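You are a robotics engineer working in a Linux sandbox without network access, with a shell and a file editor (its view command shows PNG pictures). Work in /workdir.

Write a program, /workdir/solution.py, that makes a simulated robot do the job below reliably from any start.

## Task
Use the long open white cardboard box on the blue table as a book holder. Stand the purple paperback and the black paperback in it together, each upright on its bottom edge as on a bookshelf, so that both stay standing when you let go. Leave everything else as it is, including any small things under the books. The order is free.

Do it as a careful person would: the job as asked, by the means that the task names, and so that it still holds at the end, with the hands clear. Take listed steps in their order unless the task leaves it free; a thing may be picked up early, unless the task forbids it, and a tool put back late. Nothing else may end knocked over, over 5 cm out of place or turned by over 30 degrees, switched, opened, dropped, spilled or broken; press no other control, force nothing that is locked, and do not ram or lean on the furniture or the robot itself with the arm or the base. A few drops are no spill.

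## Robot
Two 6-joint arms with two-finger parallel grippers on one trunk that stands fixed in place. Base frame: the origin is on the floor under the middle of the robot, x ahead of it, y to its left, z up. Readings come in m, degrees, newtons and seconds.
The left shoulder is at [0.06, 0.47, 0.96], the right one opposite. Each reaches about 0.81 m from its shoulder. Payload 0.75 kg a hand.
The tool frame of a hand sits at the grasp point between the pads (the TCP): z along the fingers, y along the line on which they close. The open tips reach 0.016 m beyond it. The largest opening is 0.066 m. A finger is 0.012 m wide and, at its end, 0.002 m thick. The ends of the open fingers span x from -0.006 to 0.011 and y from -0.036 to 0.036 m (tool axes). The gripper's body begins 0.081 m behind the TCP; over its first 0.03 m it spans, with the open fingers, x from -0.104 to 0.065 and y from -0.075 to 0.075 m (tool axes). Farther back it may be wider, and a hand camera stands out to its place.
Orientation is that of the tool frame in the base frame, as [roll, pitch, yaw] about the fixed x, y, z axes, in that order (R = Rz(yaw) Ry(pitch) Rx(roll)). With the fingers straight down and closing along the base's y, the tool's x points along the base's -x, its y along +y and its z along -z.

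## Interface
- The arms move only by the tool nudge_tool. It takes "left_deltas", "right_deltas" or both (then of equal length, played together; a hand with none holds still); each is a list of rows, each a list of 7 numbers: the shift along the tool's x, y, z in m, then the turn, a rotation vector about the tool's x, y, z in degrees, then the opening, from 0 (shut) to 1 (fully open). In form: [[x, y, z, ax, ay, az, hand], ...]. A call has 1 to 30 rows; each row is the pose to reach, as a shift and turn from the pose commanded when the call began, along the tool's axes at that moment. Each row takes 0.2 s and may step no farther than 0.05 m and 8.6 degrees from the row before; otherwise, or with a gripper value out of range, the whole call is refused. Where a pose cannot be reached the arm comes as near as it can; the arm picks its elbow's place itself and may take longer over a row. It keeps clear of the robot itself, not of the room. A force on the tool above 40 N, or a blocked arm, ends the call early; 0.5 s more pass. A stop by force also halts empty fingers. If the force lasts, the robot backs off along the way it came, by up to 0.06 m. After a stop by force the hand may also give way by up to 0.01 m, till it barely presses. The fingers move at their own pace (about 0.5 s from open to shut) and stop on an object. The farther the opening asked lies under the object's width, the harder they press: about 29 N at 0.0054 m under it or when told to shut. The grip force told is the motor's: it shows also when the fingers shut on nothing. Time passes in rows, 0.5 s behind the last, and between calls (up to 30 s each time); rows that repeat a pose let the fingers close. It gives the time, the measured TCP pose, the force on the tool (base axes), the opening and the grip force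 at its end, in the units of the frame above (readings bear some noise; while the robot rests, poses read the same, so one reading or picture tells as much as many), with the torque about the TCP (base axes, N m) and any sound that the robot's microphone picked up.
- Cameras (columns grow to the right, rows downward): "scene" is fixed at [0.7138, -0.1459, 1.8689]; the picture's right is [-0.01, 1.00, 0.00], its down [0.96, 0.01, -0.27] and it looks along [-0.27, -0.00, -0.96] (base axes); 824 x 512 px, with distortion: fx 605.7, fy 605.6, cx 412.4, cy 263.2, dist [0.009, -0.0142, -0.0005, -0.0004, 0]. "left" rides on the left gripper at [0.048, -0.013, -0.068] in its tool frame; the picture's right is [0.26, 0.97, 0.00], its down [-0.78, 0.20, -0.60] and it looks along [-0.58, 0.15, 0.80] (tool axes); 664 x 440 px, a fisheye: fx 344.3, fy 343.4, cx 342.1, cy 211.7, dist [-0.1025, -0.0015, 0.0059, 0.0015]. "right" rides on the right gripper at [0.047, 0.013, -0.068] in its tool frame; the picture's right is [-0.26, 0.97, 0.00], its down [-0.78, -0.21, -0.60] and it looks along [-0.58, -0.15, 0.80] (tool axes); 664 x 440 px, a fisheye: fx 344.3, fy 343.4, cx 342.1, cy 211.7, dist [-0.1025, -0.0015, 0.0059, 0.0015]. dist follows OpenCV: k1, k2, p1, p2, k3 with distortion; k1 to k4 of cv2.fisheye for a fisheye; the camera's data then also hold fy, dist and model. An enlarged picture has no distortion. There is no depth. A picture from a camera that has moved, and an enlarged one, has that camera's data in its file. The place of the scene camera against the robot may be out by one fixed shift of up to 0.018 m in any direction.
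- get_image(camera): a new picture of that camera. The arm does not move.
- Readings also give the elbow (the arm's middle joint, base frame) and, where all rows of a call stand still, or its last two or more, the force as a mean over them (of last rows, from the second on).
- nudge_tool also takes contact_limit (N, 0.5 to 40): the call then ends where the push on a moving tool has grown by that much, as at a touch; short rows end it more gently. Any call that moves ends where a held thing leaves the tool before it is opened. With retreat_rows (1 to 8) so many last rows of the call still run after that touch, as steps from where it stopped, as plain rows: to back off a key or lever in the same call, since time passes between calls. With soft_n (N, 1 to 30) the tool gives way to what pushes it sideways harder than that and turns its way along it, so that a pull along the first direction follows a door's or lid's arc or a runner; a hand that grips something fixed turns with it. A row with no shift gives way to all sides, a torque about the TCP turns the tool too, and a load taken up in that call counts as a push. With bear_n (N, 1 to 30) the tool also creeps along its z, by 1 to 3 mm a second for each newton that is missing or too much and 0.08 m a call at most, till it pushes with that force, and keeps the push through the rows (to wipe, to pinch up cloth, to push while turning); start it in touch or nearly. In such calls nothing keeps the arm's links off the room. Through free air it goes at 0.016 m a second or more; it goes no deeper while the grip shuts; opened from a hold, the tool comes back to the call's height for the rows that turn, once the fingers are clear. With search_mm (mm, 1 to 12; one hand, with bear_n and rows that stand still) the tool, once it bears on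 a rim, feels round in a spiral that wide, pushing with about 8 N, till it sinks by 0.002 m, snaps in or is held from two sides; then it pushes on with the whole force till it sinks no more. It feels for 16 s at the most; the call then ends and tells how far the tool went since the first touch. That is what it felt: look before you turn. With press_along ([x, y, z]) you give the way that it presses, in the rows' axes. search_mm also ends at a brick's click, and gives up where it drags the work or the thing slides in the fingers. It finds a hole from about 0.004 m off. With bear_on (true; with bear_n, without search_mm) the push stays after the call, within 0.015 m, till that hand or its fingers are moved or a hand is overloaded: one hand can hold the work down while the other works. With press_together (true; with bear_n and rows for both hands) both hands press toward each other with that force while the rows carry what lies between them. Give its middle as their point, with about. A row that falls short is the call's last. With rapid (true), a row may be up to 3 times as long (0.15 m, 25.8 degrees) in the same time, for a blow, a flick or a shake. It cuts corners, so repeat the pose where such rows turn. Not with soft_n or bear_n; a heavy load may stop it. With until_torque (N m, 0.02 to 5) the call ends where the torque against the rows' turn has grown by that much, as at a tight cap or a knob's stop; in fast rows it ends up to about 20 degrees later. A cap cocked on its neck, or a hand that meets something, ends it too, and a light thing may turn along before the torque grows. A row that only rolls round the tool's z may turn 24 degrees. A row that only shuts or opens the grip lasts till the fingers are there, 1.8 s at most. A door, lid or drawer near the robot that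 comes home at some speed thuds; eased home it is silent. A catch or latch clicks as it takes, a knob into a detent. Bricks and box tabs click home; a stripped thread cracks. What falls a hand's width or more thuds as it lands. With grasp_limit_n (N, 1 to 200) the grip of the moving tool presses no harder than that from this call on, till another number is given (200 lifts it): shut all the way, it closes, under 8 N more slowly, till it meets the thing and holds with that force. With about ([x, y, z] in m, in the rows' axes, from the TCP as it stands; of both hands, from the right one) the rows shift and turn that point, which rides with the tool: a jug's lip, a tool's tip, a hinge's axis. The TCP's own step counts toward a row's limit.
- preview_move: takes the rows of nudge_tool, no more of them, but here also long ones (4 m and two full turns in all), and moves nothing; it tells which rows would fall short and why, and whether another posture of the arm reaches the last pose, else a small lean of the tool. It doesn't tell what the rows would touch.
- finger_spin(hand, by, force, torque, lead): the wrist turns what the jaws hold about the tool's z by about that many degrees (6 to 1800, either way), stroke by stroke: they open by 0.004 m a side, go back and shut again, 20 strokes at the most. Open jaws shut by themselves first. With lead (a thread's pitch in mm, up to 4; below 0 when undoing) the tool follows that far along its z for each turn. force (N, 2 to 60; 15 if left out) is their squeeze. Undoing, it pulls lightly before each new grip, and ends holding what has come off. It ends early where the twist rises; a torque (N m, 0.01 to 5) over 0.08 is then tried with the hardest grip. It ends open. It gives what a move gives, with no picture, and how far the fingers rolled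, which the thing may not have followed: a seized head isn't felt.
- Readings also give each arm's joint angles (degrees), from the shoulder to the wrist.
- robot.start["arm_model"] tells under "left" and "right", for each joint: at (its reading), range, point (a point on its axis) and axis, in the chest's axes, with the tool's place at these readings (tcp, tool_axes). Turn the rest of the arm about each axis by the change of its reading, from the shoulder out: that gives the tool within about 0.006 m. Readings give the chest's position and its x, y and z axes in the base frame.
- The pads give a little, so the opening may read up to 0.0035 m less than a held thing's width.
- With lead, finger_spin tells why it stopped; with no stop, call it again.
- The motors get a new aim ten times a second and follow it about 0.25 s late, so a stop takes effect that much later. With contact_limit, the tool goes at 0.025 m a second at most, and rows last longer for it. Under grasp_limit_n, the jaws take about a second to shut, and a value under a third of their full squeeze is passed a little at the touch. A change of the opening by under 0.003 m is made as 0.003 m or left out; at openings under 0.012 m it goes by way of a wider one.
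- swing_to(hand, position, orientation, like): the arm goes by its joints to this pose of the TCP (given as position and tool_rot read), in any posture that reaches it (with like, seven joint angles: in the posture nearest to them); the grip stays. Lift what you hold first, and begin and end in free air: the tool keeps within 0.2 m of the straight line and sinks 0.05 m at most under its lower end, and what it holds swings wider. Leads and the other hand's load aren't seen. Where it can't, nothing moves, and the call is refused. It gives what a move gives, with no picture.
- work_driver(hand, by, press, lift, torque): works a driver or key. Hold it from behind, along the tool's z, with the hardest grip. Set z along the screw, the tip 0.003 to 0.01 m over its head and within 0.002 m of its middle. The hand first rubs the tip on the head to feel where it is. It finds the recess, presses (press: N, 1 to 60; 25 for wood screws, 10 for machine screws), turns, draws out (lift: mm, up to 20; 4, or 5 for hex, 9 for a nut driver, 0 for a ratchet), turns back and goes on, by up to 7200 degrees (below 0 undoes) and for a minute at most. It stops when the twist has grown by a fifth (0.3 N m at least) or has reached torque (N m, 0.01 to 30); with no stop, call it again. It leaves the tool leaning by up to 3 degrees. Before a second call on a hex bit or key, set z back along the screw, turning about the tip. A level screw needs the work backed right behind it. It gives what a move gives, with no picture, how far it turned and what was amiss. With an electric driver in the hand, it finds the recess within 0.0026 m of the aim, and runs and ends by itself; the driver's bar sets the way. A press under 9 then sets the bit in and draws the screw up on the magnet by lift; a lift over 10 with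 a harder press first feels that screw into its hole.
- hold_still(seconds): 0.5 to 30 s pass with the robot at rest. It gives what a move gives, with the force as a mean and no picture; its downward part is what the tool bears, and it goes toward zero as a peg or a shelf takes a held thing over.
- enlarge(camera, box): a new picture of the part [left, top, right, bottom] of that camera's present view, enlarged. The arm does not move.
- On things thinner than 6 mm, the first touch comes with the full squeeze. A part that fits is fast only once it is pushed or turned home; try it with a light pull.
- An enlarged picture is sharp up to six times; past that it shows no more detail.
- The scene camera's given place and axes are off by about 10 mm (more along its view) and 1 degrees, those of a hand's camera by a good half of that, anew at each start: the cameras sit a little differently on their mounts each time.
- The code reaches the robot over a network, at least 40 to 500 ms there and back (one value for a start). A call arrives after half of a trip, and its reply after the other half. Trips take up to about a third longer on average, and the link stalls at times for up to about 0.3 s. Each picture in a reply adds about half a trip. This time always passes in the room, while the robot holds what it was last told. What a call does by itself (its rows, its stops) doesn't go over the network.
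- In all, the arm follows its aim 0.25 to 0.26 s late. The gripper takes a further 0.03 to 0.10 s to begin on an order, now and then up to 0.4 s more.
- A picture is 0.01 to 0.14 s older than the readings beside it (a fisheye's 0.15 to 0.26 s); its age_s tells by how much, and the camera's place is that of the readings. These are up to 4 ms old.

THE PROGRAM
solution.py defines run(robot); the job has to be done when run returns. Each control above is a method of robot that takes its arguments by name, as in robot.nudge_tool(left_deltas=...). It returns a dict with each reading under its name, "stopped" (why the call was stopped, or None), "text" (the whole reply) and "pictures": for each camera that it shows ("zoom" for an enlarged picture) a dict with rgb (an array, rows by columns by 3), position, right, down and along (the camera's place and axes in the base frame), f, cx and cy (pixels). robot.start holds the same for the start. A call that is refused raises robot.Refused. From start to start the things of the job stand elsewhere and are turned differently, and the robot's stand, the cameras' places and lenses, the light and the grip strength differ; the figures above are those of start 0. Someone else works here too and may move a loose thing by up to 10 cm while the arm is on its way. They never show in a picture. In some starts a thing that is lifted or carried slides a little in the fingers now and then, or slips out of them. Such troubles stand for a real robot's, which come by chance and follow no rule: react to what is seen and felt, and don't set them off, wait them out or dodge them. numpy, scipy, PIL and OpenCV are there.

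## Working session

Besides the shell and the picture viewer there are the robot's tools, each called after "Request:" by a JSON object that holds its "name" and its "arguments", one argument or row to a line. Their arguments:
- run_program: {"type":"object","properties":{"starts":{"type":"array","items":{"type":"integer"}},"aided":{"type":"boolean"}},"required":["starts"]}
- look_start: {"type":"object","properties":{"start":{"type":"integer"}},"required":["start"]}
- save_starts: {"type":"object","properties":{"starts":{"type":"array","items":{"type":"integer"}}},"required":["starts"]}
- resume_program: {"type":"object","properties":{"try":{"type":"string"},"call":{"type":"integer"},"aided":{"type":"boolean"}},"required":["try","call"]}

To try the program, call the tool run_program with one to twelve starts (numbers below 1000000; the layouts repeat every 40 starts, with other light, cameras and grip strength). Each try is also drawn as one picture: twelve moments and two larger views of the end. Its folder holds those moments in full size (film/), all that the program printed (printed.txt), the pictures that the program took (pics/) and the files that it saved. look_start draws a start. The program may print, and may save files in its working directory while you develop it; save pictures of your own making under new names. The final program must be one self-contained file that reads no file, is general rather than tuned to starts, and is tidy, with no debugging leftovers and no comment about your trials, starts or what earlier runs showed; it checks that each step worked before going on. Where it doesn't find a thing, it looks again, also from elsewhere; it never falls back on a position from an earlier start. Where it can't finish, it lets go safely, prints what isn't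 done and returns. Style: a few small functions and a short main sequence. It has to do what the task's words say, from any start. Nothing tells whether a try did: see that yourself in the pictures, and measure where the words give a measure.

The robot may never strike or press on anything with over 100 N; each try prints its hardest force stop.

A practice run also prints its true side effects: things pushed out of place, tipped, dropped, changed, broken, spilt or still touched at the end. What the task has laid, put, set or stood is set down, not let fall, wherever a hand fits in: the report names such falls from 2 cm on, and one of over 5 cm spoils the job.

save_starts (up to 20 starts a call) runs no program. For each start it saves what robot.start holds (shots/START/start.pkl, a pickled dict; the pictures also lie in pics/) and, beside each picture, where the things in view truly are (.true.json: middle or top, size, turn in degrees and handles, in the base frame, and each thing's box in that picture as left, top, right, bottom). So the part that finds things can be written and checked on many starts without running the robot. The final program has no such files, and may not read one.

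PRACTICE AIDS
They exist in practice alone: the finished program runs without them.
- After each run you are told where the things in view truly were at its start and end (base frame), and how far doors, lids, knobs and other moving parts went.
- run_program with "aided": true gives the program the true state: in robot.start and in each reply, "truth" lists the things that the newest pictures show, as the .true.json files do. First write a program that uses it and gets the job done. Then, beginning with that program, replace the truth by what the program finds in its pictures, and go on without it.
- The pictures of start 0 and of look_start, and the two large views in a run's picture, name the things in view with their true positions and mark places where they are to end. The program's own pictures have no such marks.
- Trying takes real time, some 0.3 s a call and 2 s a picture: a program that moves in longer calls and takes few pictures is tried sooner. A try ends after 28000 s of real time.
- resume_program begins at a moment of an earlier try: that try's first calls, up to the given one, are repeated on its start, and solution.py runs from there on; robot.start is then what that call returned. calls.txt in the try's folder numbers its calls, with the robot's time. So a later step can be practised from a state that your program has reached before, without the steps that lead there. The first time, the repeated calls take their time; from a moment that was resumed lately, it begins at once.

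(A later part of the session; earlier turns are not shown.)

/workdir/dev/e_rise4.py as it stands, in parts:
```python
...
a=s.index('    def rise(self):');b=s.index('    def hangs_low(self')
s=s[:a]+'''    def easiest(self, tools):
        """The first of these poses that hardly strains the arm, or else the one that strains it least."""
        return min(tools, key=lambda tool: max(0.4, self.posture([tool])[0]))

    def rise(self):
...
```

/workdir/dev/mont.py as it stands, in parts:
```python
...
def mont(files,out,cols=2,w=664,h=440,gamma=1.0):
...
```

```bash
cd /workdir; cmp solution.py dev/final_048.py && echo same; wc -l solution.py; ls runs | grep 048; ls runs/048_start541 runs/048_start541/film; cat dev/mont.py
```

```text
same
1292 solution.py
048_start522
048_start523
048_start525
048_start526
048_start530
048_start537
048_start538
048_start541
048_start545
048_start546
048_start552
048_start555
runs/048_start541:
calls.txt
film
film.png
pics
printed.txt
solution.py

runs/048_start541/film:
00_0s.png
01_10s.png
02_24s.png
03_44s.png
04_62s.png
05_92s.png
06_112s.png
07_128s.png
08_154s.png
09_190s.png
10_228s.png
11_260s.png
import sys,cv2,numpy as np
def mont(files,out,cols=2,w=664,h=440,gamma=1.0):
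    ims=[]
    for f in files:
        im=cv2.imread(f) if isinstance(f,str) else f
        s=min(w/im.shape[1],h/im.shape[0]); im=cv2.resize(im,None,fx=s,fy=s,interpolation=cv2.INTER_AREA if s<1 else cv2.INTER_CUBIC)
        if gamma!=1: im=(255*(im/255.)**gamma).astype(np.uint8)
        c=np.zeros((h,w,3),np.uint8); c[:im.shape[0],:im.shape[1]]=im[:h,:w]
        if isinstance(f,str): cv2.putText(c,f.split('/')[-1][:-4],(4,16),0,0.5,(0,255,255),1)
        ims.append(c)
    while len(ims)%cols: ims.append(np.zeros_like(ims[0]))
    cv2.imwrite(out,np.vstack([np.hstack(ims[i:i+cols]) for i in range(0,len(ims),cols)]))
if __name__=='__main__':
    mont(sys.argv[4:],'/workdir/view/'+sys.argv[1]+'.png',int(sys.argv[2]),int(sys.argv[3]),int(int(sys.argv[3])*0.665),0.8)
```

```bash
cd /workdir; python3 - <<'E'
import sys,glob,cv2
sys.path.insert(0,'dev')
from mont import mont
S=[541,537,552,555,525,523,538,545,530,546,522,526]
im=cv2.imread('runs/048_start541/film.png'); print(im.shape)
for s in S:
    f=sorted(glob.glob(f'runs/048_start{s}/film/*.png'))
    print(s,f[-1],cv2.imread(f[-1]).shape)
    print(open(f'runs/048_start{s}/printed.txt').read())
E
```

```text
(1000, 1280, 3)
541 runs/048_start541/film/11_260s.png (400, 640, 3)
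The purple book stands in the box.
The black book stands in the box.

537 runs/048_start537/film/11_345s.png (400, 640, 3)
Trouble: the right hand's camera does not show the purple book where it should be.
The purple book stands in the box.
The black book stands in the box.

552 runs/048_start552/film/11_290s.png (400, 640, 3)
The purple book stands in the box.
The black book stands in the box.

555 runs/048_start555/film/11_312s.png (400, 640, 3)
The purple book stands in the box.
The black book stands in the box.

525 runs/048_start525/film/11_260s.png (400, 640, 3)
The purple book stands in the box.
The black book stands in the box.

523 runs/048_start523/film/11_269s.png (400, 640, 3)
The purple book stands in the box.
The black book stands in the box.

538 runs/048_start538/film/11_272s.png (400, 640, 3)
The purple book stands in the box.
The black book stands in the box.

545 runs/048_start545/film/11_294s.png (400, 640, 3)
The purple book stands in the box.
The black book stands in the box.

530 runs/048_start530/film/11_263s.png (400, 640, 3)
The purple book stands in the box.
The black book stands in the box.

546 runs/048_start546/film/11_344s.png (400, 640, 3)
The purple book stands in the box.
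The black book stands in the box.

522 runs/048_start522/film/11_350s.png (400, 640, 3)
Trouble: the box has moved.
The purple book stands in the box.
The black book stands in the box.

526 runs/048_start526/film/11_228s.png (400, 640, 3)
The purple book stands in the box.
The black book stands in the box.
```

View /workdir/runs/048_start541/film.png

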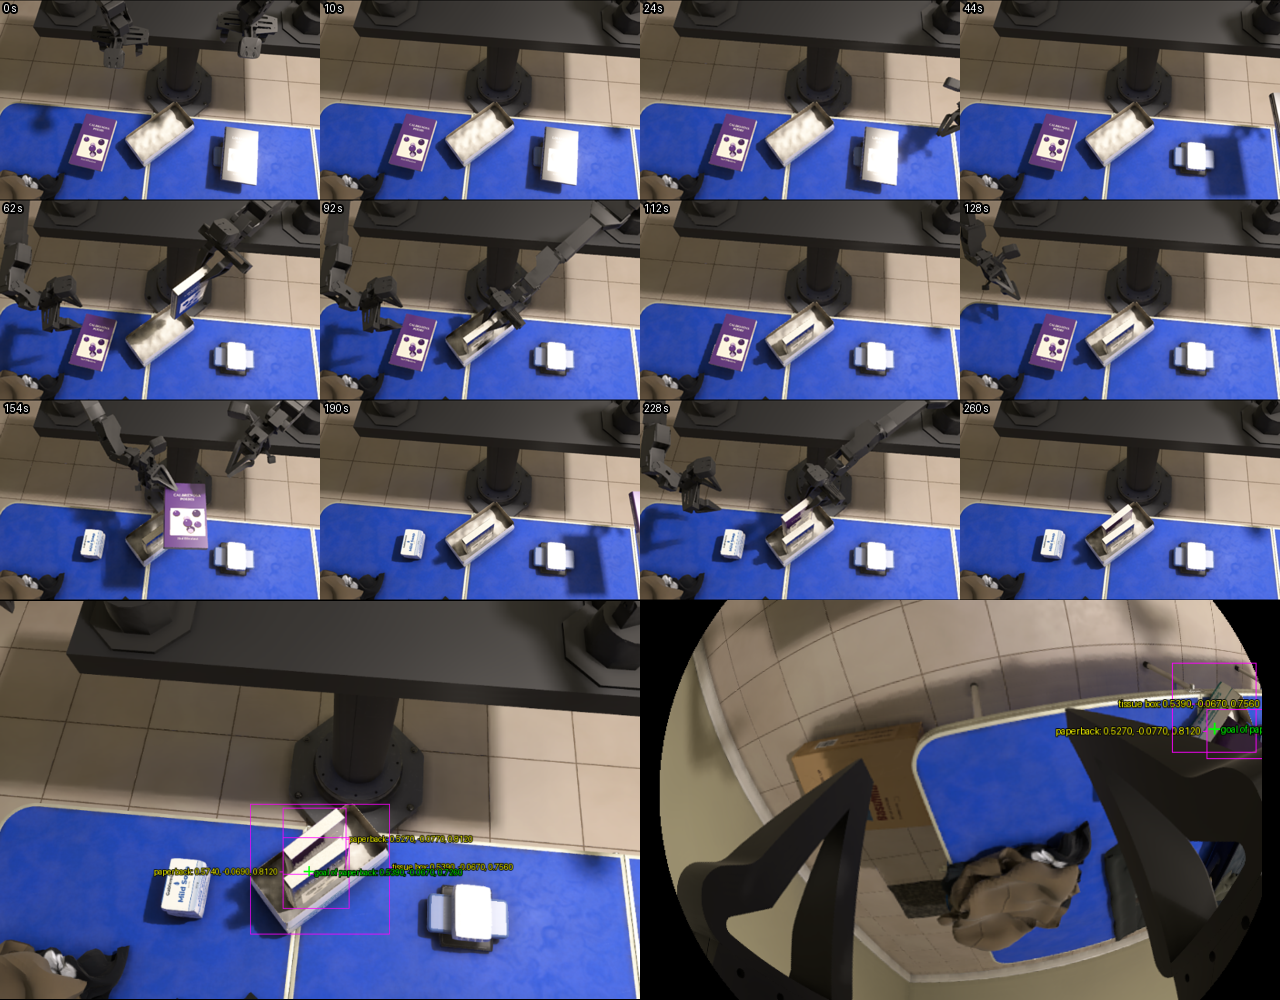

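```bash
cd /workdir; python3 - <<'E'
import sys,glob,cv2,numpy as np
sys.path.insert(0,'dev')
from mont import mont
S=[541,537,552,555,525,523,538,545,530,546,522,526]
ims=[]
for s in S:
    f=sorted(glob.glob(f'runs/048_start{s}/film/*.png'))
    im=cv2.imread(f[-1])[140:400,60:580].copy()
    cv2.putText(im,str(s),(4,18),0,0.7,(0,255,255),2)
    ims.append(im)
mont(ims,'/workdir/view/a.png',3,640,320)
for s in S[:2]:
    print(sorted(glob.glob(f'runs/048_start{s}/pics/*.png'))[-8:])
E
```

```text
['runs/048_start541/pics/186_right.png', 'runs/048_start541/pics/187_zoom.png', 'runs/048_start541/pics/193_right.png', 'runs/048_start541/pics/194_zoom.png', 'runs/048_start541/pics/200_right.png', 'runs/048_start541/pics/201_zoom.png', 'runs/048_start541/pics/209_scene.png', 'runs/048_start541/pics/210_zoom.png']
['runs/048_start537/pics/247_left.png', 'runs/048_start537/pics/248_zoom.png', 'runs/048_start537/pics/253_left.png', 'runs/048_start537/pics/254_zoom.png', 'runs/048_start537/pics/259_left.png', 'runs/048_start537/pics/260_zoom.png', 'runs/048_start537/pics/267_scene.png', 'runs/048_start537/pics/268_zoom.png']
```

View /workdir/view/a.png

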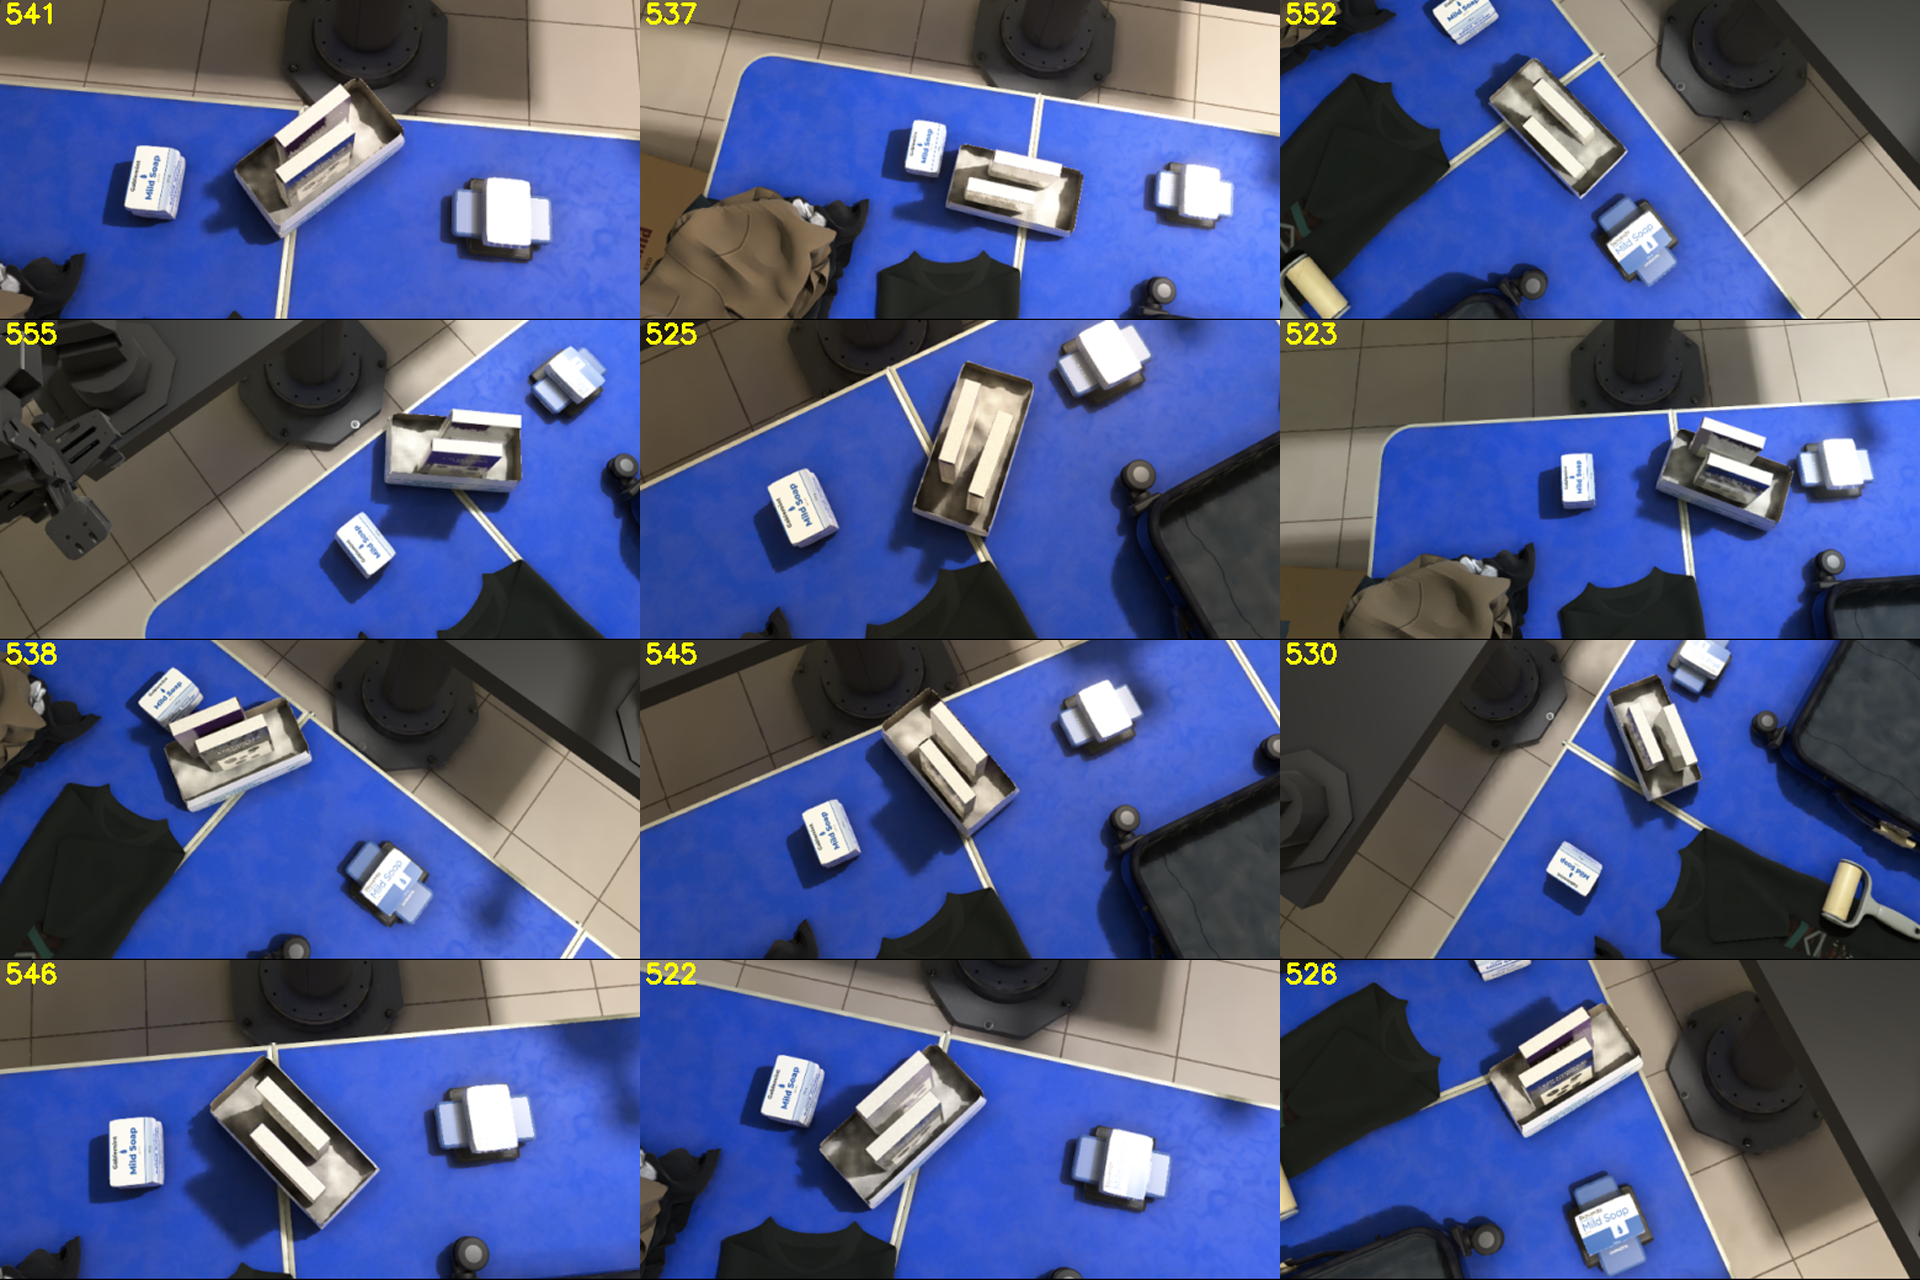

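```bash
cd /workdir; python3 - <<'E'
import sys,glob,cv2,numpy as np
sys.path.insert(0,'dev')
from mont import mont
S=[541,537,552,555,525,523,538,545,530,546,522,526]
ims=[]
for s in S:
    f=sorted(glob.glob(f'runs/048_start{s}/pics/*_left.png')+glob.glob(f'runs/048_start{s}/pics/*_right.png'),key=lambda p:int(p.split('/')[-1].split('_')[0]))
    im=cv2.imread(f[-1]).copy()
    cv2.putText(im,str(s)+' '+f[-1].split('/')[-1],(4,18),0,0.7,(0,255,255),2)
    ims.append(im)
mont(ims,'/workdir/view/a.png',3,664,440,0.8)
E
```

```text
(no output)
```

View /workdir/view/a.png

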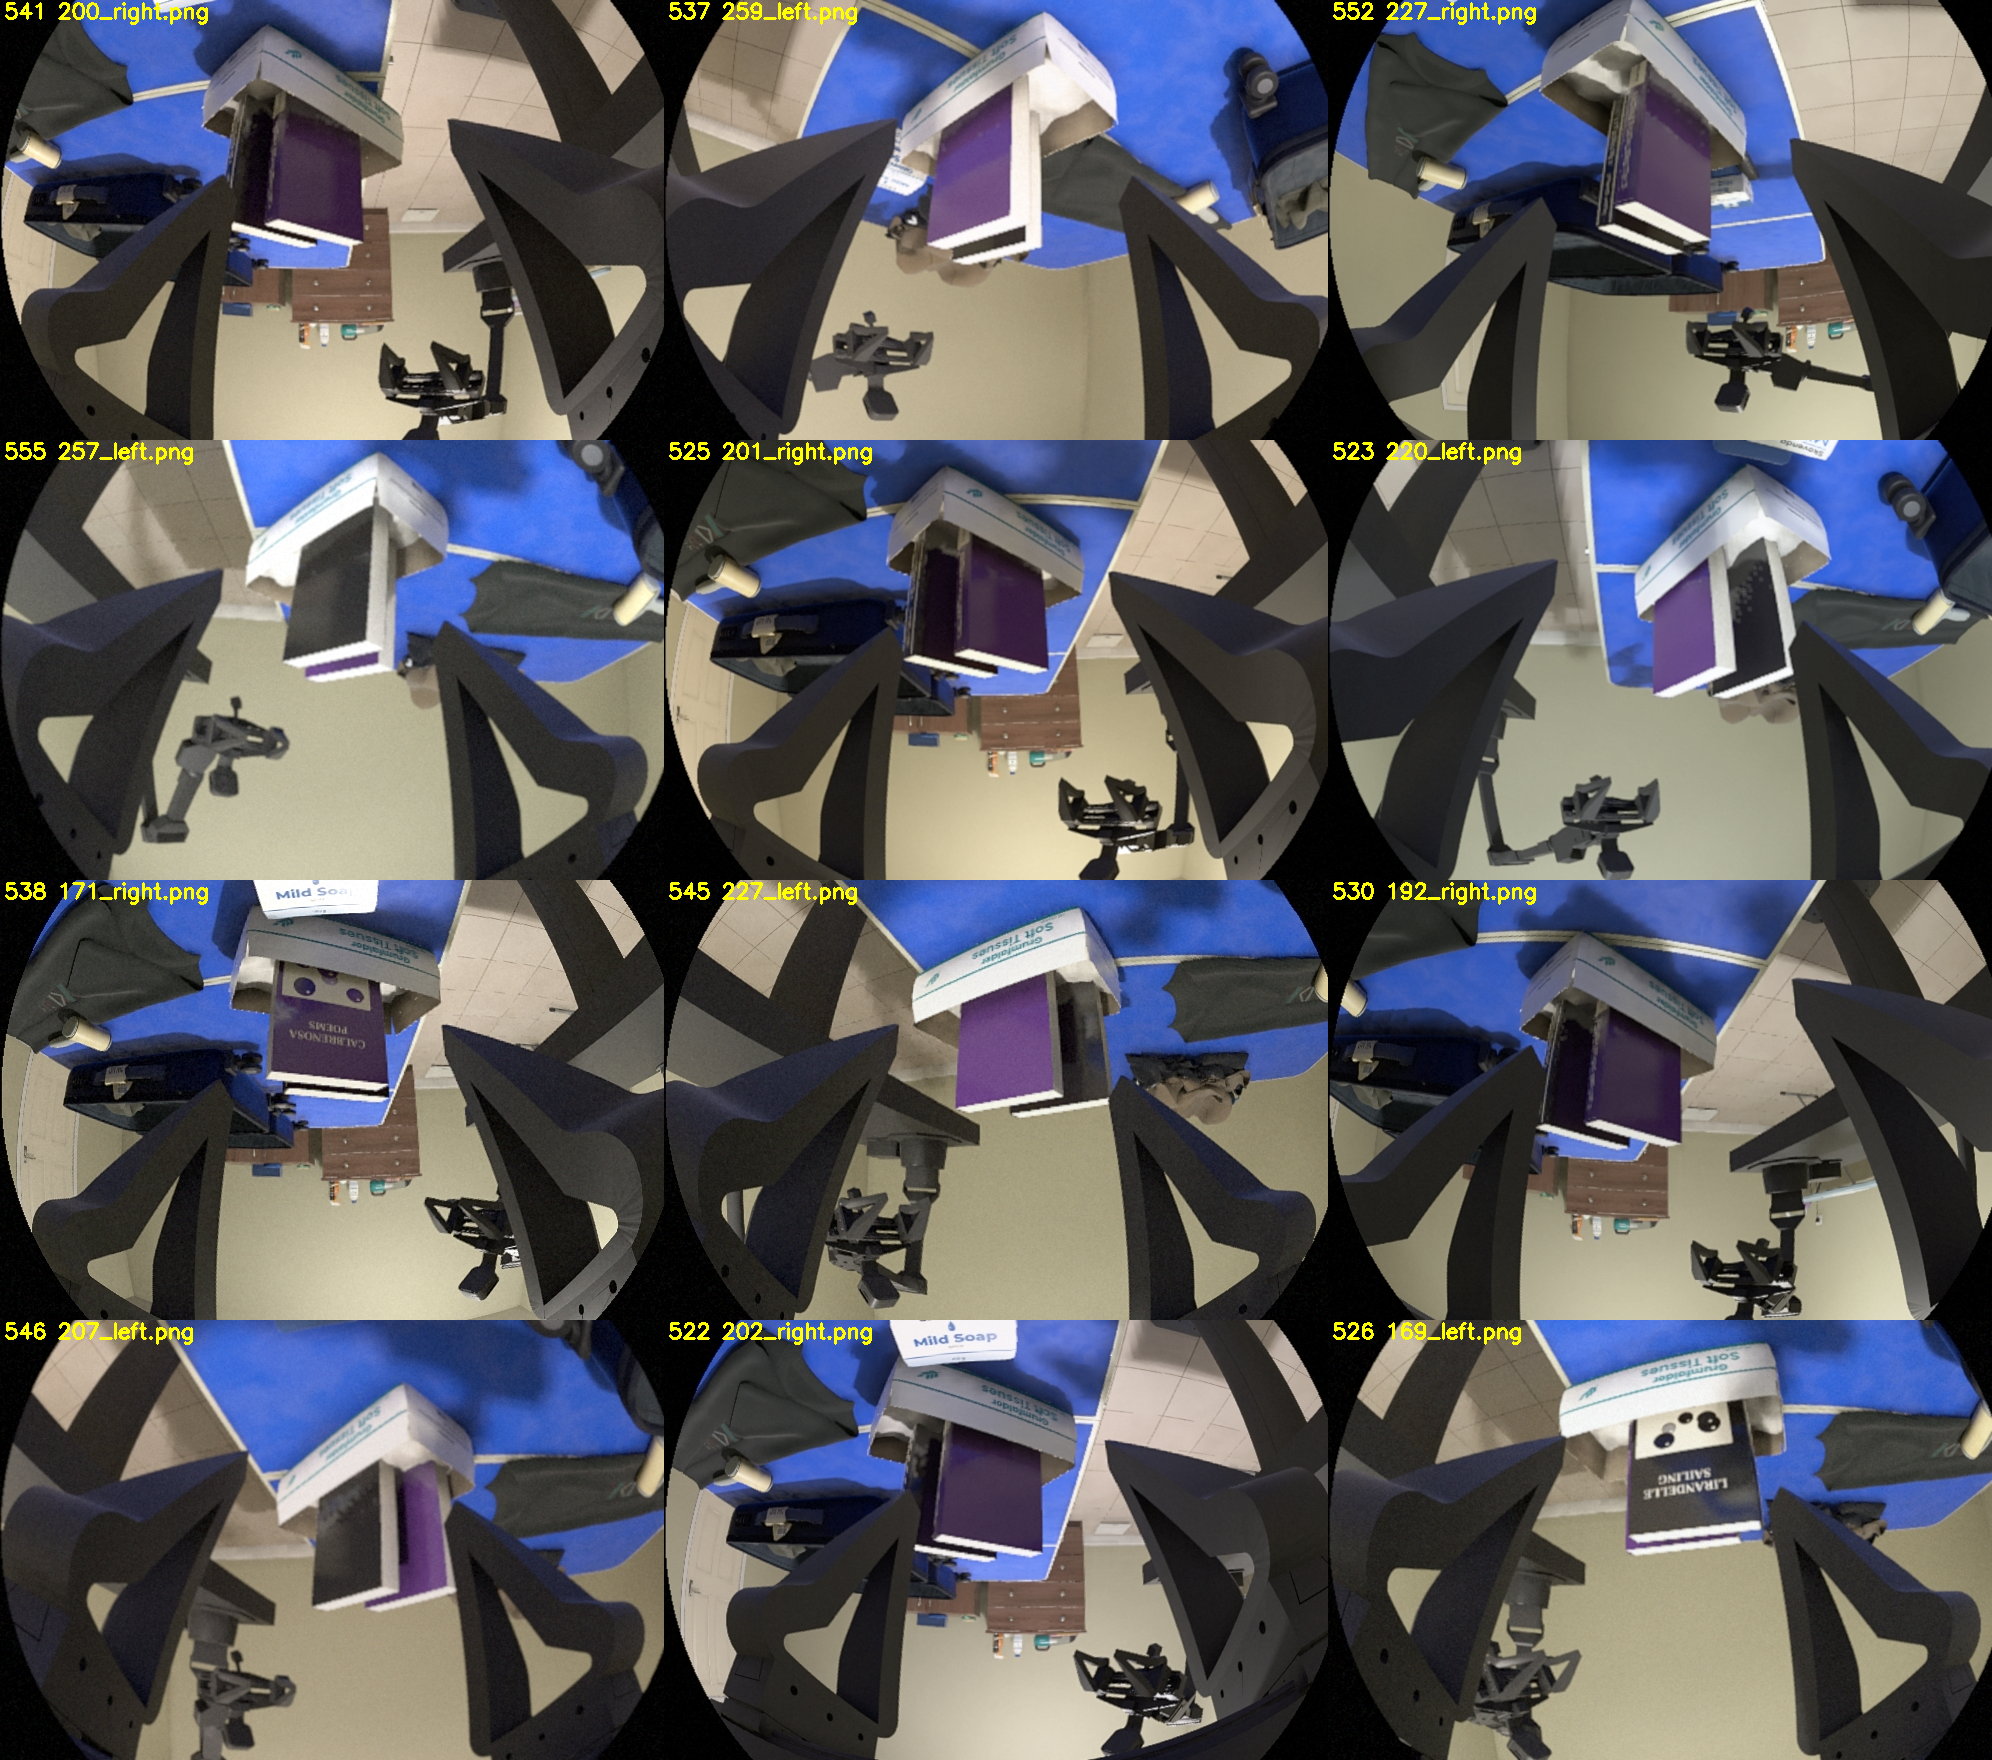

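Request:
{"name": "run_program", "arguments": {
  "starts": [520,521,524,527,528,529,531,532,533,534,535,536]
}}

```text
start 520: the program ran to its end; ended at 221 s after 158 calls; force stops 0; side effects: none; picture: runs/049_start520/film.png
truly, at the start (base frame, m): paperback middle [0.551, -0.188, 0.799], turned 88.0 degrees; tissue box middle [0.527, 0.01, 0.756], turned 96.0 degrees; paperback middle [0.55, 0.307, 0.799], turned 88.0 degrees; power bank middle [0.55, 0.3, 0.746], turned -180.0 degrees
truly, at the end (base frame, m): paperback middle [0.51, -0.006, 0.812], turned 6.0 degrees; tissue box middle [0.527, 0.01, 0.756], turned 96.0 degrees; paperback middle [0.558, 0.025, 0.812], turned 6.0 degrees
truly, parts that move: lid inner wheel turns from 0 (shut) to 360 (open) degrees: 0 at the start, 0 to 0 on the way, 0 at the end; lid inner castor turns from 0 (shut) to 360 (open) degrees: 1.9 at the start, 1.9 to 1.9 on the way, 1.9 at the end; back right wheel turns from 0 (shut) to 360 (open) degrees: 0 at the start, 0 to 0 on the way, 0 at the end; back right castor turns from 0 (shut) to 360 (open) degrees: -2.2 at the start, -2.2 to -2.2 on the way, -2.2 at the end; lid outer wheel turns from 0 (shut) to 360 (open) degrees: -0 at the start, -0 to -0 on the way, -0 at the end; back left wheel turns from 0 (shut) to 360 (open) degrees: -0 at the start, -0 to -0 on the way, -0 at the end; back left castor turns from 0 (shut) to 360 (open) degrees: 2.2 at the start, 2.2 to 2.2 on the way, 2.2 at the end
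The purple book stands in the box.
The black book stands in the box.

start 521: the program ran to its end; ended at 268 s after 189 calls; force stops 0; side effects: none; picture: runs/049_start521/film.png
truly, at the start (base frame, m): paperback middle [0.601, -0.238, 0.799], turned 88.0 degrees; tissue box middle [0.593, 0.099, 0.756], turned 0.0 degrees; paperback middle [0.6, 0.257, 0.799], turned 88.0 degrees; power bank middle [0.6, 0.25, 0.746], turned -180.0 degrees; wallet middle [0.6, 0.25, 0.729], turned 180.0 degrees
truly, at the end (base frame, m): paperback middle [0.587, 0.075, 0.812], turned 91.0 degrees; tissue box middle [0.593, 0.099, 0.756], turned 0.0 degrees; paperback middle [0.613, 0.126, 0.812], turned 92.0 degrees
truly, parts that move: back right wheel turns from 0 (shut) to 360 (open) degrees: 0 at the start, 0 to 0 on the way, 0 at the end; back right castor turns from 0 (shut) to 360 (open) degrees: -2.2 at the start, -2.2 to -2.2 on the way, -2.2 at the end; lid inner wheel turns from 0 (shut) to 360 (open) degrees: 0 at the start, 0 to 0 on the way, 0 at the end; lid inner castor turns from 0 (shut) to 360 (open) degrees: 1.9 at the start, 1.9 to 1.9 on the way, 1.9 at the end; back left wheel turns from 0 (shut) to 360 (open) degrees: -0 at the start, -0 to -0 on the way, -0 at the end; back left castor turns from 0 (shut) to 360 (open) degrees: 2.2 at the start, 2.2 to 2.2 on the way, 2.2 at the end
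The purple book stands in the box.
The black book stands in the box.

start 524: the program ran to its end; ended at 274 s after 147 calls; force stops 0; side effects: none; picture: runs/049_start524/film.png
truly, at the start (base frame, m): paperback middle [0.501, -0.188, 0.799], turned 88.0 degrees; tissue box middle [0.487, 0.042, 0.756], turned 78.0 degrees; paperback middle [0.5, 0.307, 0.799], turned 88.0 degrees; soap box middle [0.5, 0.3, 0.771], turned -180.0 degrees; power bank middle [0.5, 0.3, 0.746], turned -180.0 degrees; soap box middle [0.5, -0.2, 0.737], turned -180.0 degrees; wallet middle [0.5, 0.3, 0.729], turned -180.0 degrees; back left wheel middle [0.678, 0.249, 0.754], turned to -0.0 degrees (shut 0.0, open 360.0); back left castor middle [0.698, 0.239, 0.754], turned to 2.2 degrees (shut 0.0, open 360.0)
truly, at the end (base frame, m): paperback middle [0.511, 0.024, 0.812], turned -11.0 degrees; tissue box middle [0.487, 0.042, 0.756], turned 78.0 degrees; paperback middle [0.478, 0.065, 0.812], turned -12.0 degrees
truly, parts that move: back left wheel turns from 0 (shut) to 360 (open) degrees: -0 at the start, -0 to -0 on the way, -0 at the end; back left castor turns from 0 (shut) to 360 (open) degrees: 2.2 at the start, 2.2 to 2.2 on the way, 2.2 at the end; back right wheel turns from 0 (shut) to 360 (open) degrees: 0 at the start, 0 to 0 on the way, 0 at the end; back right castor turns from 0 (shut) to 360 (open) degrees: -2.2 at the start, -2.2 to -2.2 on the way, -2.2 at the end; lid inner wheel turns from 0 (shut) to 360 (open) degrees: 0 at the start, 0 to 0 on the way, 0 at the end; lid inner castor turns from 0 (shut) to 360 (open) degrees: 1.9 at the start, 1.9 to 1.9 on the way, 1.9 at the end
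The purple book stands in the box.
The black book stands in the box.

start 527: the program ran to its end; ended at 439 s after 302 calls; force stops 0; side effects: none; picture: runs/049_start527/film.png
truly, at the start (base frame, m): paperback middle [0.501, -0.288, 0.799], turned 88.0 degrees; tissue box middle [0.516, -0.154, 0.756], turned 178.0 degrees; paperback middle [0.5, 0.207, 0.799], turned 88.0 degrees; soap box middle [0.5, -0.3, 0.737], turned 180.0 degrees; soap box middle [0.5, 0.2, 0.771], turned 180.0 degrees; power bank middle [0.5, 0.2, 0.746], turned -180.0 degrees; wallet middle [0.5, 0.2, 0.729], turned 180.0 degrees; back left wheel middle [0.678, 0.149, 0.754], turned to -0.0 degrees (shut 0.0, open 360.0); back left castor middle [0.698, 0.139, 0.754], turned to 2.2 degrees (shut 0.0, open 360.0)
truly, at the end (base frame, m): paperback middle [0.516, -0.119, 0.812], turned -90.0 degrees; tissue box middle [0.516, -0.154, 0.756], turned 178.0 degrees; paperback middle [0.54, -0.176, 0.812], turned -92.0 degrees
truly, parts that move: back left wheel turns from 0 (shut) to 360 (open) degrees: -0 at the start, -0 to -0 on the way, -0 at the end; back left castor turns from 0 (shut) to 360 (open) degrees: 2.2 at the start, 2.2 to 2.2 on the way, 2.2 at the end; lid inner wheel turns from 0 (shut) to 360 (open) degrees: 0 at the start, 0 to 0 on the way, 0 at the end; lid inner castor turns from 0 (shut) to 360 (open) degrees: 1.9 at the start, 1.9 to 1.9 on the way, 1.9 at the end; back right wheel turns from 0 (shut) to 360 (open) degrees: 0 at the start, 0 to 0 on the way, 0 at the end; lid outer wheel turns from 0 (shut) to 360 (open) degrees: -0 at the start, -0 to -0 on the way, -0 at the end; back right castor turns from 0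 (shut) to 360 (open) degrees: -2.2 at the start, -2.2 to -2.2 on the way, -2.2 at the end
Trouble: the right hand's camera does not show the black book where it should be.
Trouble: the black book or the box is out of reach.
The purple book stands in the box.
The black book stands in the box.

start 528: the program ran to its end; ended at 269 s after 171 calls; force stops 0; side effects: none; picture: runs/049_start528/film.png
truly, at the start (base frame, m): paperback middle [0.551, -0.288, 0.799], turned 88.0 degrees; tissue box middle [0.569, -0.029, 0.756], turned -51.0 degrees; paperback middle [0.55, 0.207, 0.799], turned 88.0 degrees; power bank middle [0.55, 0.2, 0.746], turned -180.0 degrees; wallet middle [0.55, 0.2, 0.729], turned -180.0 degrees
truly, at the end (base frame, m): paperback middle [0.545, -0.048, 0.812], turned 40.0 degrees; tissue box middle [0.569, -0.029, 0.756], turned -51.0 degrees; paperback middle [0.603, -0.036, 0.812], turned 39.0 degrees
truly, parts that move: lid inner wheel turns from 0 (shut) to 360 (open) degrees: 0 at the start, 0 to 0 on the way, 0 at the end; lid inner castor turns from 0 (shut) to 360 (open) degrees: 1.9 at the start, 1.9 to 1.9 on the way, 1.9 at the end; back right wheel turns from 0 (shut) to 360 (open) degrees: 0 at the start, 0 to 0 on the way, 0 at the end; back right castor turns from 0 (shut) to 360 (open) degrees: -2.2 at the start, -2.2 to -2.2 on the way, -2.2 at the end; lid outer wheel turns from 0 (shut) to 360 (open) degrees: -0 at the start, -0 to -0 on the way, -0 at the end; back left wheel turns from 0 (shut) to 360 (open) degrees: -0 at the start, -0 to -0 on the way, -0 at the end; back left castor turns from 0 (shut) to 360 (open) degrees: 2.2 at the start, 2.2 to 2.2 on the way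, 2.2 at the end
The purple book stands in the box.
The black book stands in the box.

start 529: the program ran to its end; ended at 287 s after 184 calls; force stops 0; side effects: none; picture: runs/049_start529/film.png
truly, at the start (base frame, m): paperback middle [0.501, -0.238, 0.799], turned 88.0 degrees; tissue box middle [0.507, -0.061, 0.756], turned 143.0 degrees; paperback middle [0.5, 0.257, 0.799], turned 88.0 degrees; soap box middle [0.5, 0.25, 0.771], turned 180.0 degrees; power bank middle [0.5, 0.25, 0.746], turned -180.0 degrees; wallet middle [0.5, 0.25, 0.729], turned 180.0 degrees; soap box middle [0.5, -0.25, 0.737], turned 180.0 degrees; back left wheel middle [0.678, 0.199, 0.754], turned to -0.0 degrees (shut 0.0, open 360.0); back left castor middle [0.698, 0.189, 0.754], turned to 2.2 degrees (shut 0.0, open 360.0)
truly, at the end (base frame, m): paperback middle [0.544, -0.057, 0.812], turned 55.0 degrees; tissue box middle [0.507, -0.061, 0.756], turned 143.0 degrees; paperback middle [0.488, -0.084, 0.812], turned 50.0 degrees
truly, parts that move: back left wheel turns from 0 (shut) to 360 (open) degrees: -0 at the start, -0 to -0 on the way, -0 at the end; back left castor turns from 0 (shut) to 360 (open) degrees: 2.2 at the start, 2.2 to 2.2 on the way, 2.2 at the end; back right wheel turns from 0 (shut) to 360 (open) degrees: 0 at the start, 0 to 0 on the way, 0 at the end; back right castor turns from 0 (shut) to 360 (open) degrees: -2.2 at the start, -2.2 to -2.2 on the way, -2.2 at the end
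The purple book stands in the box.
The black book stands in the box.

start 531: the program ran to its end; ended at 266 s after 192 calls; force stops 0; side effects: none; picture: runs/049_start531/film.png
truly, at the start (base frame, m): paperback middle [0.501, -0.238, 0.799], turned 88.0 degrees; tissue box middle [0.527, -0.067, 0.756], turned -168.0 degrees; paperback middle [0.5, 0.257, 0.799], turned 88.0 degrees; soap box middle [0.5, 0.25, 0.771], turned -180.0 degrees; soap box middle [0.5, -0.25, 0.737], turned -180.0 degrees; power bank middle [0.5, 0.25, 0.746], turned -180.0 degrees; wallet middle [0.5, 0.25, 0.729], turned -180.0 degrees
truly, at the end (base frame, m): paperback middle [0.53, -0.051, 0.812], turned -80.0 degrees; tissue box middle [0.527, -0.067, 0.756], turned -168.0 degrees; paperback middle [0.56, -0.092, 0.812], turned -81.0 degrees
truly, parts that move: lid inner wheel turns from 0 (shut) to 360 (open) degrees: 0 at the start, 0 to 0 on the way, 0 at the end; lid inner castor turns from 0 (shut) to 360 (open) degrees: 1.9 at the start, 1.9 to 1.9 on the way, 1.9 at the end; back right wheel turns from 0 (shut) to 360 (open) degrees: 0 at the start, 0 to 0 on the way, 0 at the end; back right castor turns from 0 (shut) to 360 (open) degrees: -2.2 at the start, -2.2 to -2.2 on the way, -2.2 at the end; lid outer wheel turns from 0 (shut) to 360 (open) degrees: -0 at the start, -0 to -0 on the way, -0 at the end; back left wheel turns from 0 (shut) to 360 (open) degrees: -0 at the start, -0 to -0 on the way, -0 at the end; back left castor turns from 0 (shut) to 360 (open) degrees: 2.2 at the start, 2.2 to 2.2 on the way, 2.2 at the end
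The purple book stands in the box.
The black book stands in the box.

start 532: the program ran to its end; ended at 276 s after 193 calls; force stops 0; side effects: none; picture: runs/049_start532/film.png
truly, at the start (base frame, m): paperback middle [0.551, -0.238, 0.799], turned 88.0 degrees; tissue box middle [0.487, 0.1, 0.756], turned 178.0 degrees; paperback middle [0.55, 0.257, 0.799], turned 88.0 degrees; power bank middle [0.55, 0.25, 0.746], turned -180.0 degrees; wallet middle [0.55, 0.25, 0.729], turned -180.0 degrees
truly, at the end (base frame, m): paperback middle [0.513, 0.117, 0.812], turned 86.0 degrees; tissue box middle [0.487, 0.1, 0.756], turned 178.0 degrees; paperback middle [0.478, 0.062, 0.812], turned 86.0 degrees
truly, parts that move: back left wheel turns from 0 (shut) to 360 (open) degrees: -0 at the start, -0 to -0 on the way, -0 at the end; back left castor turns from 0 (shut) to 360 (open) degrees: 2.2 at the start, 2.2 to 2.2 on the way, 2.2 at the end; back right wheel turns from 0 (shut) to 360 (open) degrees: 0 at the start, 0 to 0 on the way, 0 at the end; back right castor turns from 0 (shut) to 360 (open) degrees: -2.2 at the start, -2.2 to -2.2 on the way, -2.2 at the end; lid inner wheel turns from 0 (shut) to 360 (open) degrees: 0 at the start, 0 to 0 on the way, 0 at the end; lid inner castor turns from 0 (shut) to 360 (open) degrees: 1.9 at the start, 1.9 to 1.9 on the way, 1.9 at the end
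The purple book stands in the box.
The black book stands in the box.

start 533: the program ran to its end; ended at 274 s after 172 calls; force stops 0; side effects: none; picture: runs/049_start533/film.png
truly, at the start (base frame, m): paperback middle [0.551, -0.188, 0.799], turned 88.0 degrees; tissue box middle [0.473, 0.022, 0.756], turned 101.0 degrees; paperback middle [0.55, 0.307, 0.799], turned 88.0 degrees
truly, at the end (base frame, m): paperback middle [0.455, 0.011, 0.812], turned 11.0 degrees; tissue box middle [0.473, 0.022, 0.756], turned 102.0 degrees; paperback middle [0.494, 0.05, 0.812], turned 11.0 degrees
truly, parts that move: lid inner wheel turns from 0 (shut) to 360 (open) degrees: 0 at the start, 0 to 0 on the way, 0 at the end; lid inner castor turns from 0 (shut) to 360 (open) degrees: 1.9 at the start, 1.9 to 1.9 on the way, 1.9 at the end; back right wheel turns from 0 (shut) to 360 (open) degrees: 0 at the start, 0 to 0 on the way, 0 at the end; back right castor turns from 0 (shut) to 360 (open) degrees: -2.2 at the start, -2.2 to -2.2 on the way, -2.2 at the end; back left wheel turns from 0 (shut) to 360 (open) degrees: -0 at the start, -0 to -0 on the way, -0 at the end; back left castor turns from 0 (shut) to 360 (open) degrees: 2.2 at the start, 2.2 to 2.2 on the way, 2.2 at the end
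The purple book stands in the box.
The black book stands in the box.

start 534: the program ran to its end; ended at 269 s after 183 calls; force stops 0; side effects: none; picture: runs/049_start534/film.png
truly, at the start (base frame, m): paperback middle [0.601, -0.238, 0.799], turned 88.0 degrees; tissue box middle [0.638, -0.073, 0.756], turned 176.0 degrees; paperback middle [0.6, 0.257, 0.799], turned 88.0 degrees; soap box middle [0.6, 0.25, 0.771], turned 180.0 degrees; power bank middle [0.6, 0.25, 0.746], turned -180.0 degrees; wallet middle [0.6, 0.25, 0.729], turned 180.0 degrees
truly, at the end (base frame, m): paperback middle [0.645, -0.095, 0.812], turned -93.0 degrees; tissue box middle [0.638, -0.073, 0.756], turned 176.0 degrees; paperback middle [0.619, -0.04, 0.812], turned -92.0 degrees
truly, parts that move: back right wheel turns from 0 (shut) to 360 (open) degrees: 0 at the start, 0 to 0 on the way, 0 at the end; back right castor turns from 0 (shut) to 360 (open) degrees: -2.2 at the start, -2.2 to -2.2 on the way, -2.2 at the end; back left wheel turns from 0 (shut) to 360 (open) degrees: -0 at the start, -0 to -0 on the way, -0 at the end; back left castor turns from 0 (shut) to 360 (open) degrees: 2.2 at the start, 2.2 to 2.2 on the way, 2.2 at the end; lid inner wheel turns from 0 (shut) to 360 (open) degrees: 0 at the start, 0 to 0 on the way, 0 at the end; lid inner castor turns from 0 (shut) to 360 (open) degrees: 1.9 at the start, 1.9 to 1.9 on the way, 1.9 at the end
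The purple book stands in the box.
The black book stands in the box.

start 535: the program ran to its end; ended at 308 s after 195 calls; force stops 0; side effects: none; picture: runs/049_start535/film.png
truly, at the start (base frame, m): paperback middle [0.551, -0.189, 0.799], turned 110.0 degrees; tissue box middle [0.541, -0.006, 0.756], turned 108.0 degrees; paperback middle [0.55, 0.307, 0.799], turned 88.0 degrees; power bank middle [0.55, 0.3, 0.746], turned -180.0 degrees; wallet middle [0.55, 0.3, 0.729], turned 180.0 degrees
truly, at the end (base frame, m): paperback middle [0.577, -0.021, 0.812], turned 18.0 degrees; tissue box middle [0.541, -0.006, 0.756], turned 108.0 degrees; paperback middle [0.522, -0.02, 0.812], turned 16.0 degrees
truly, parts that move: back left wheel turns from 0 (shut) to 360 (open) degrees: -0 at the start, -0 to -0 on the way, -0 at the end; back right wheel turns from 0 (shut) to 360 (open) degrees: 0 at the start, 0 to 0 on the way, 0 at the end; back left castor turns from 0 (shut) to 360 (open) degrees: 2.2 at the start, 2.2 to 2.2 on the way, 2.2 at the end; lid inner wheel turns from 0 (shut) to 360 (open) degrees: 0 at the start, 0 to 0 on the way, 0 at the end
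The purple book stands in the box.
The black book stands in the box.

start 536: the program ran to its end; ended at 342 s after 213 calls; force stops 0; side effects: none; picture: runs/049_start536/film.png
truly, at the start (base frame, m): paperback middle [0.551, -0.288, 0.799], turned 88.0 degrees; tissue box middle [0.544, -0.021, 0.756], turned -142.0 degrees; paperback middle [0.55, 0.207, 0.799], turned 88.0 degrees; soap box middle [0.55, 0.2, 0.771], turned 180.0 degrees; power bank middle [0.55, 0.2, 0.746], turned -180.0 degrees; wallet middle [0.55, 0.2, 0.729], turned 180.0 degrees; soap box middle [0.55, -0.3, 0.737], turned 180.0 degrees
truly, at the end (base frame, m): paperback middle [0.573, -0.021, 0.812], turned -52.0 degrees; tissue box middle [0.544, -0.021, 0.756], turned -142.0 degrees; paperback middle [0.516, 0.003, 0.812], turned -53.0 degrees
truly, parts that move: back right wheel turns from 0 (shut) to 360 (open) degrees: 0 at the start, 0 to 0 on the way, 0 at the end; back right castor turns from 0 (shut) to 360 (open) degrees: -2.2 at the start, -2.2 to -2.2 on the way, -2.2 at the end; lid inner wheel turns from 0 (shut) to 360 (open) degrees: 0 at the start, 0 to 0 on the way, 0 at the end; lid inner castor turns from 0 (shut) to 360 (open) degrees: 1.9 at the start, 1.9 to 1.9 on the way, 1.9 at the end; back left wheel turns from 0 (shut) to 360 (open) degrees: -0 at the start, -0 to -0 on the way, -0 at the end; back left castor turns from 0 (shut) to 360 (open) degrees: 2.2 at the start, 2.2 to 2.2 on the way, 2.2 at the end
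The purple book stands in the box.
The black book stands in the box.
```

```bash
cd /workdir; python3 - <<'E'
import sys,glob,cv2,numpy as np
sys.path.insert(0,'dev')
from mont import mont
S=[520, 521, 524, 527, 528, 529, 531, 532, 533, 534, 535, 536]
ims=[]
for s in S:
    f=sorted(glob.glob(f'runs/049_start{s}/pics/*_left.png')+glob.glob(f'runs/049_start{s}/pics/*_right.png'),key=lambda p:int(p.split('/')[-1].split('_')[0]))
    im=cv2.rotate(cv2.imread(f[-1])[0:300,170:500].copy(),cv2.ROTATE_180)
    cv2.putText(im,str(s),(4,18),0,0.7,(0,255,255),2)
    ims.append(im)
    f=sorted(glob.glob(f'runs/049_start{s}/pics/*_zoom.png'),key=lambda p:int(p.split('/')[-1].split('_')[0]))
    ims.append(cv2.imread(f[-1]))
mont(ims,'/workdir/view/a.png',6,330,300,0.9)
E
```

```text
(no output)
```

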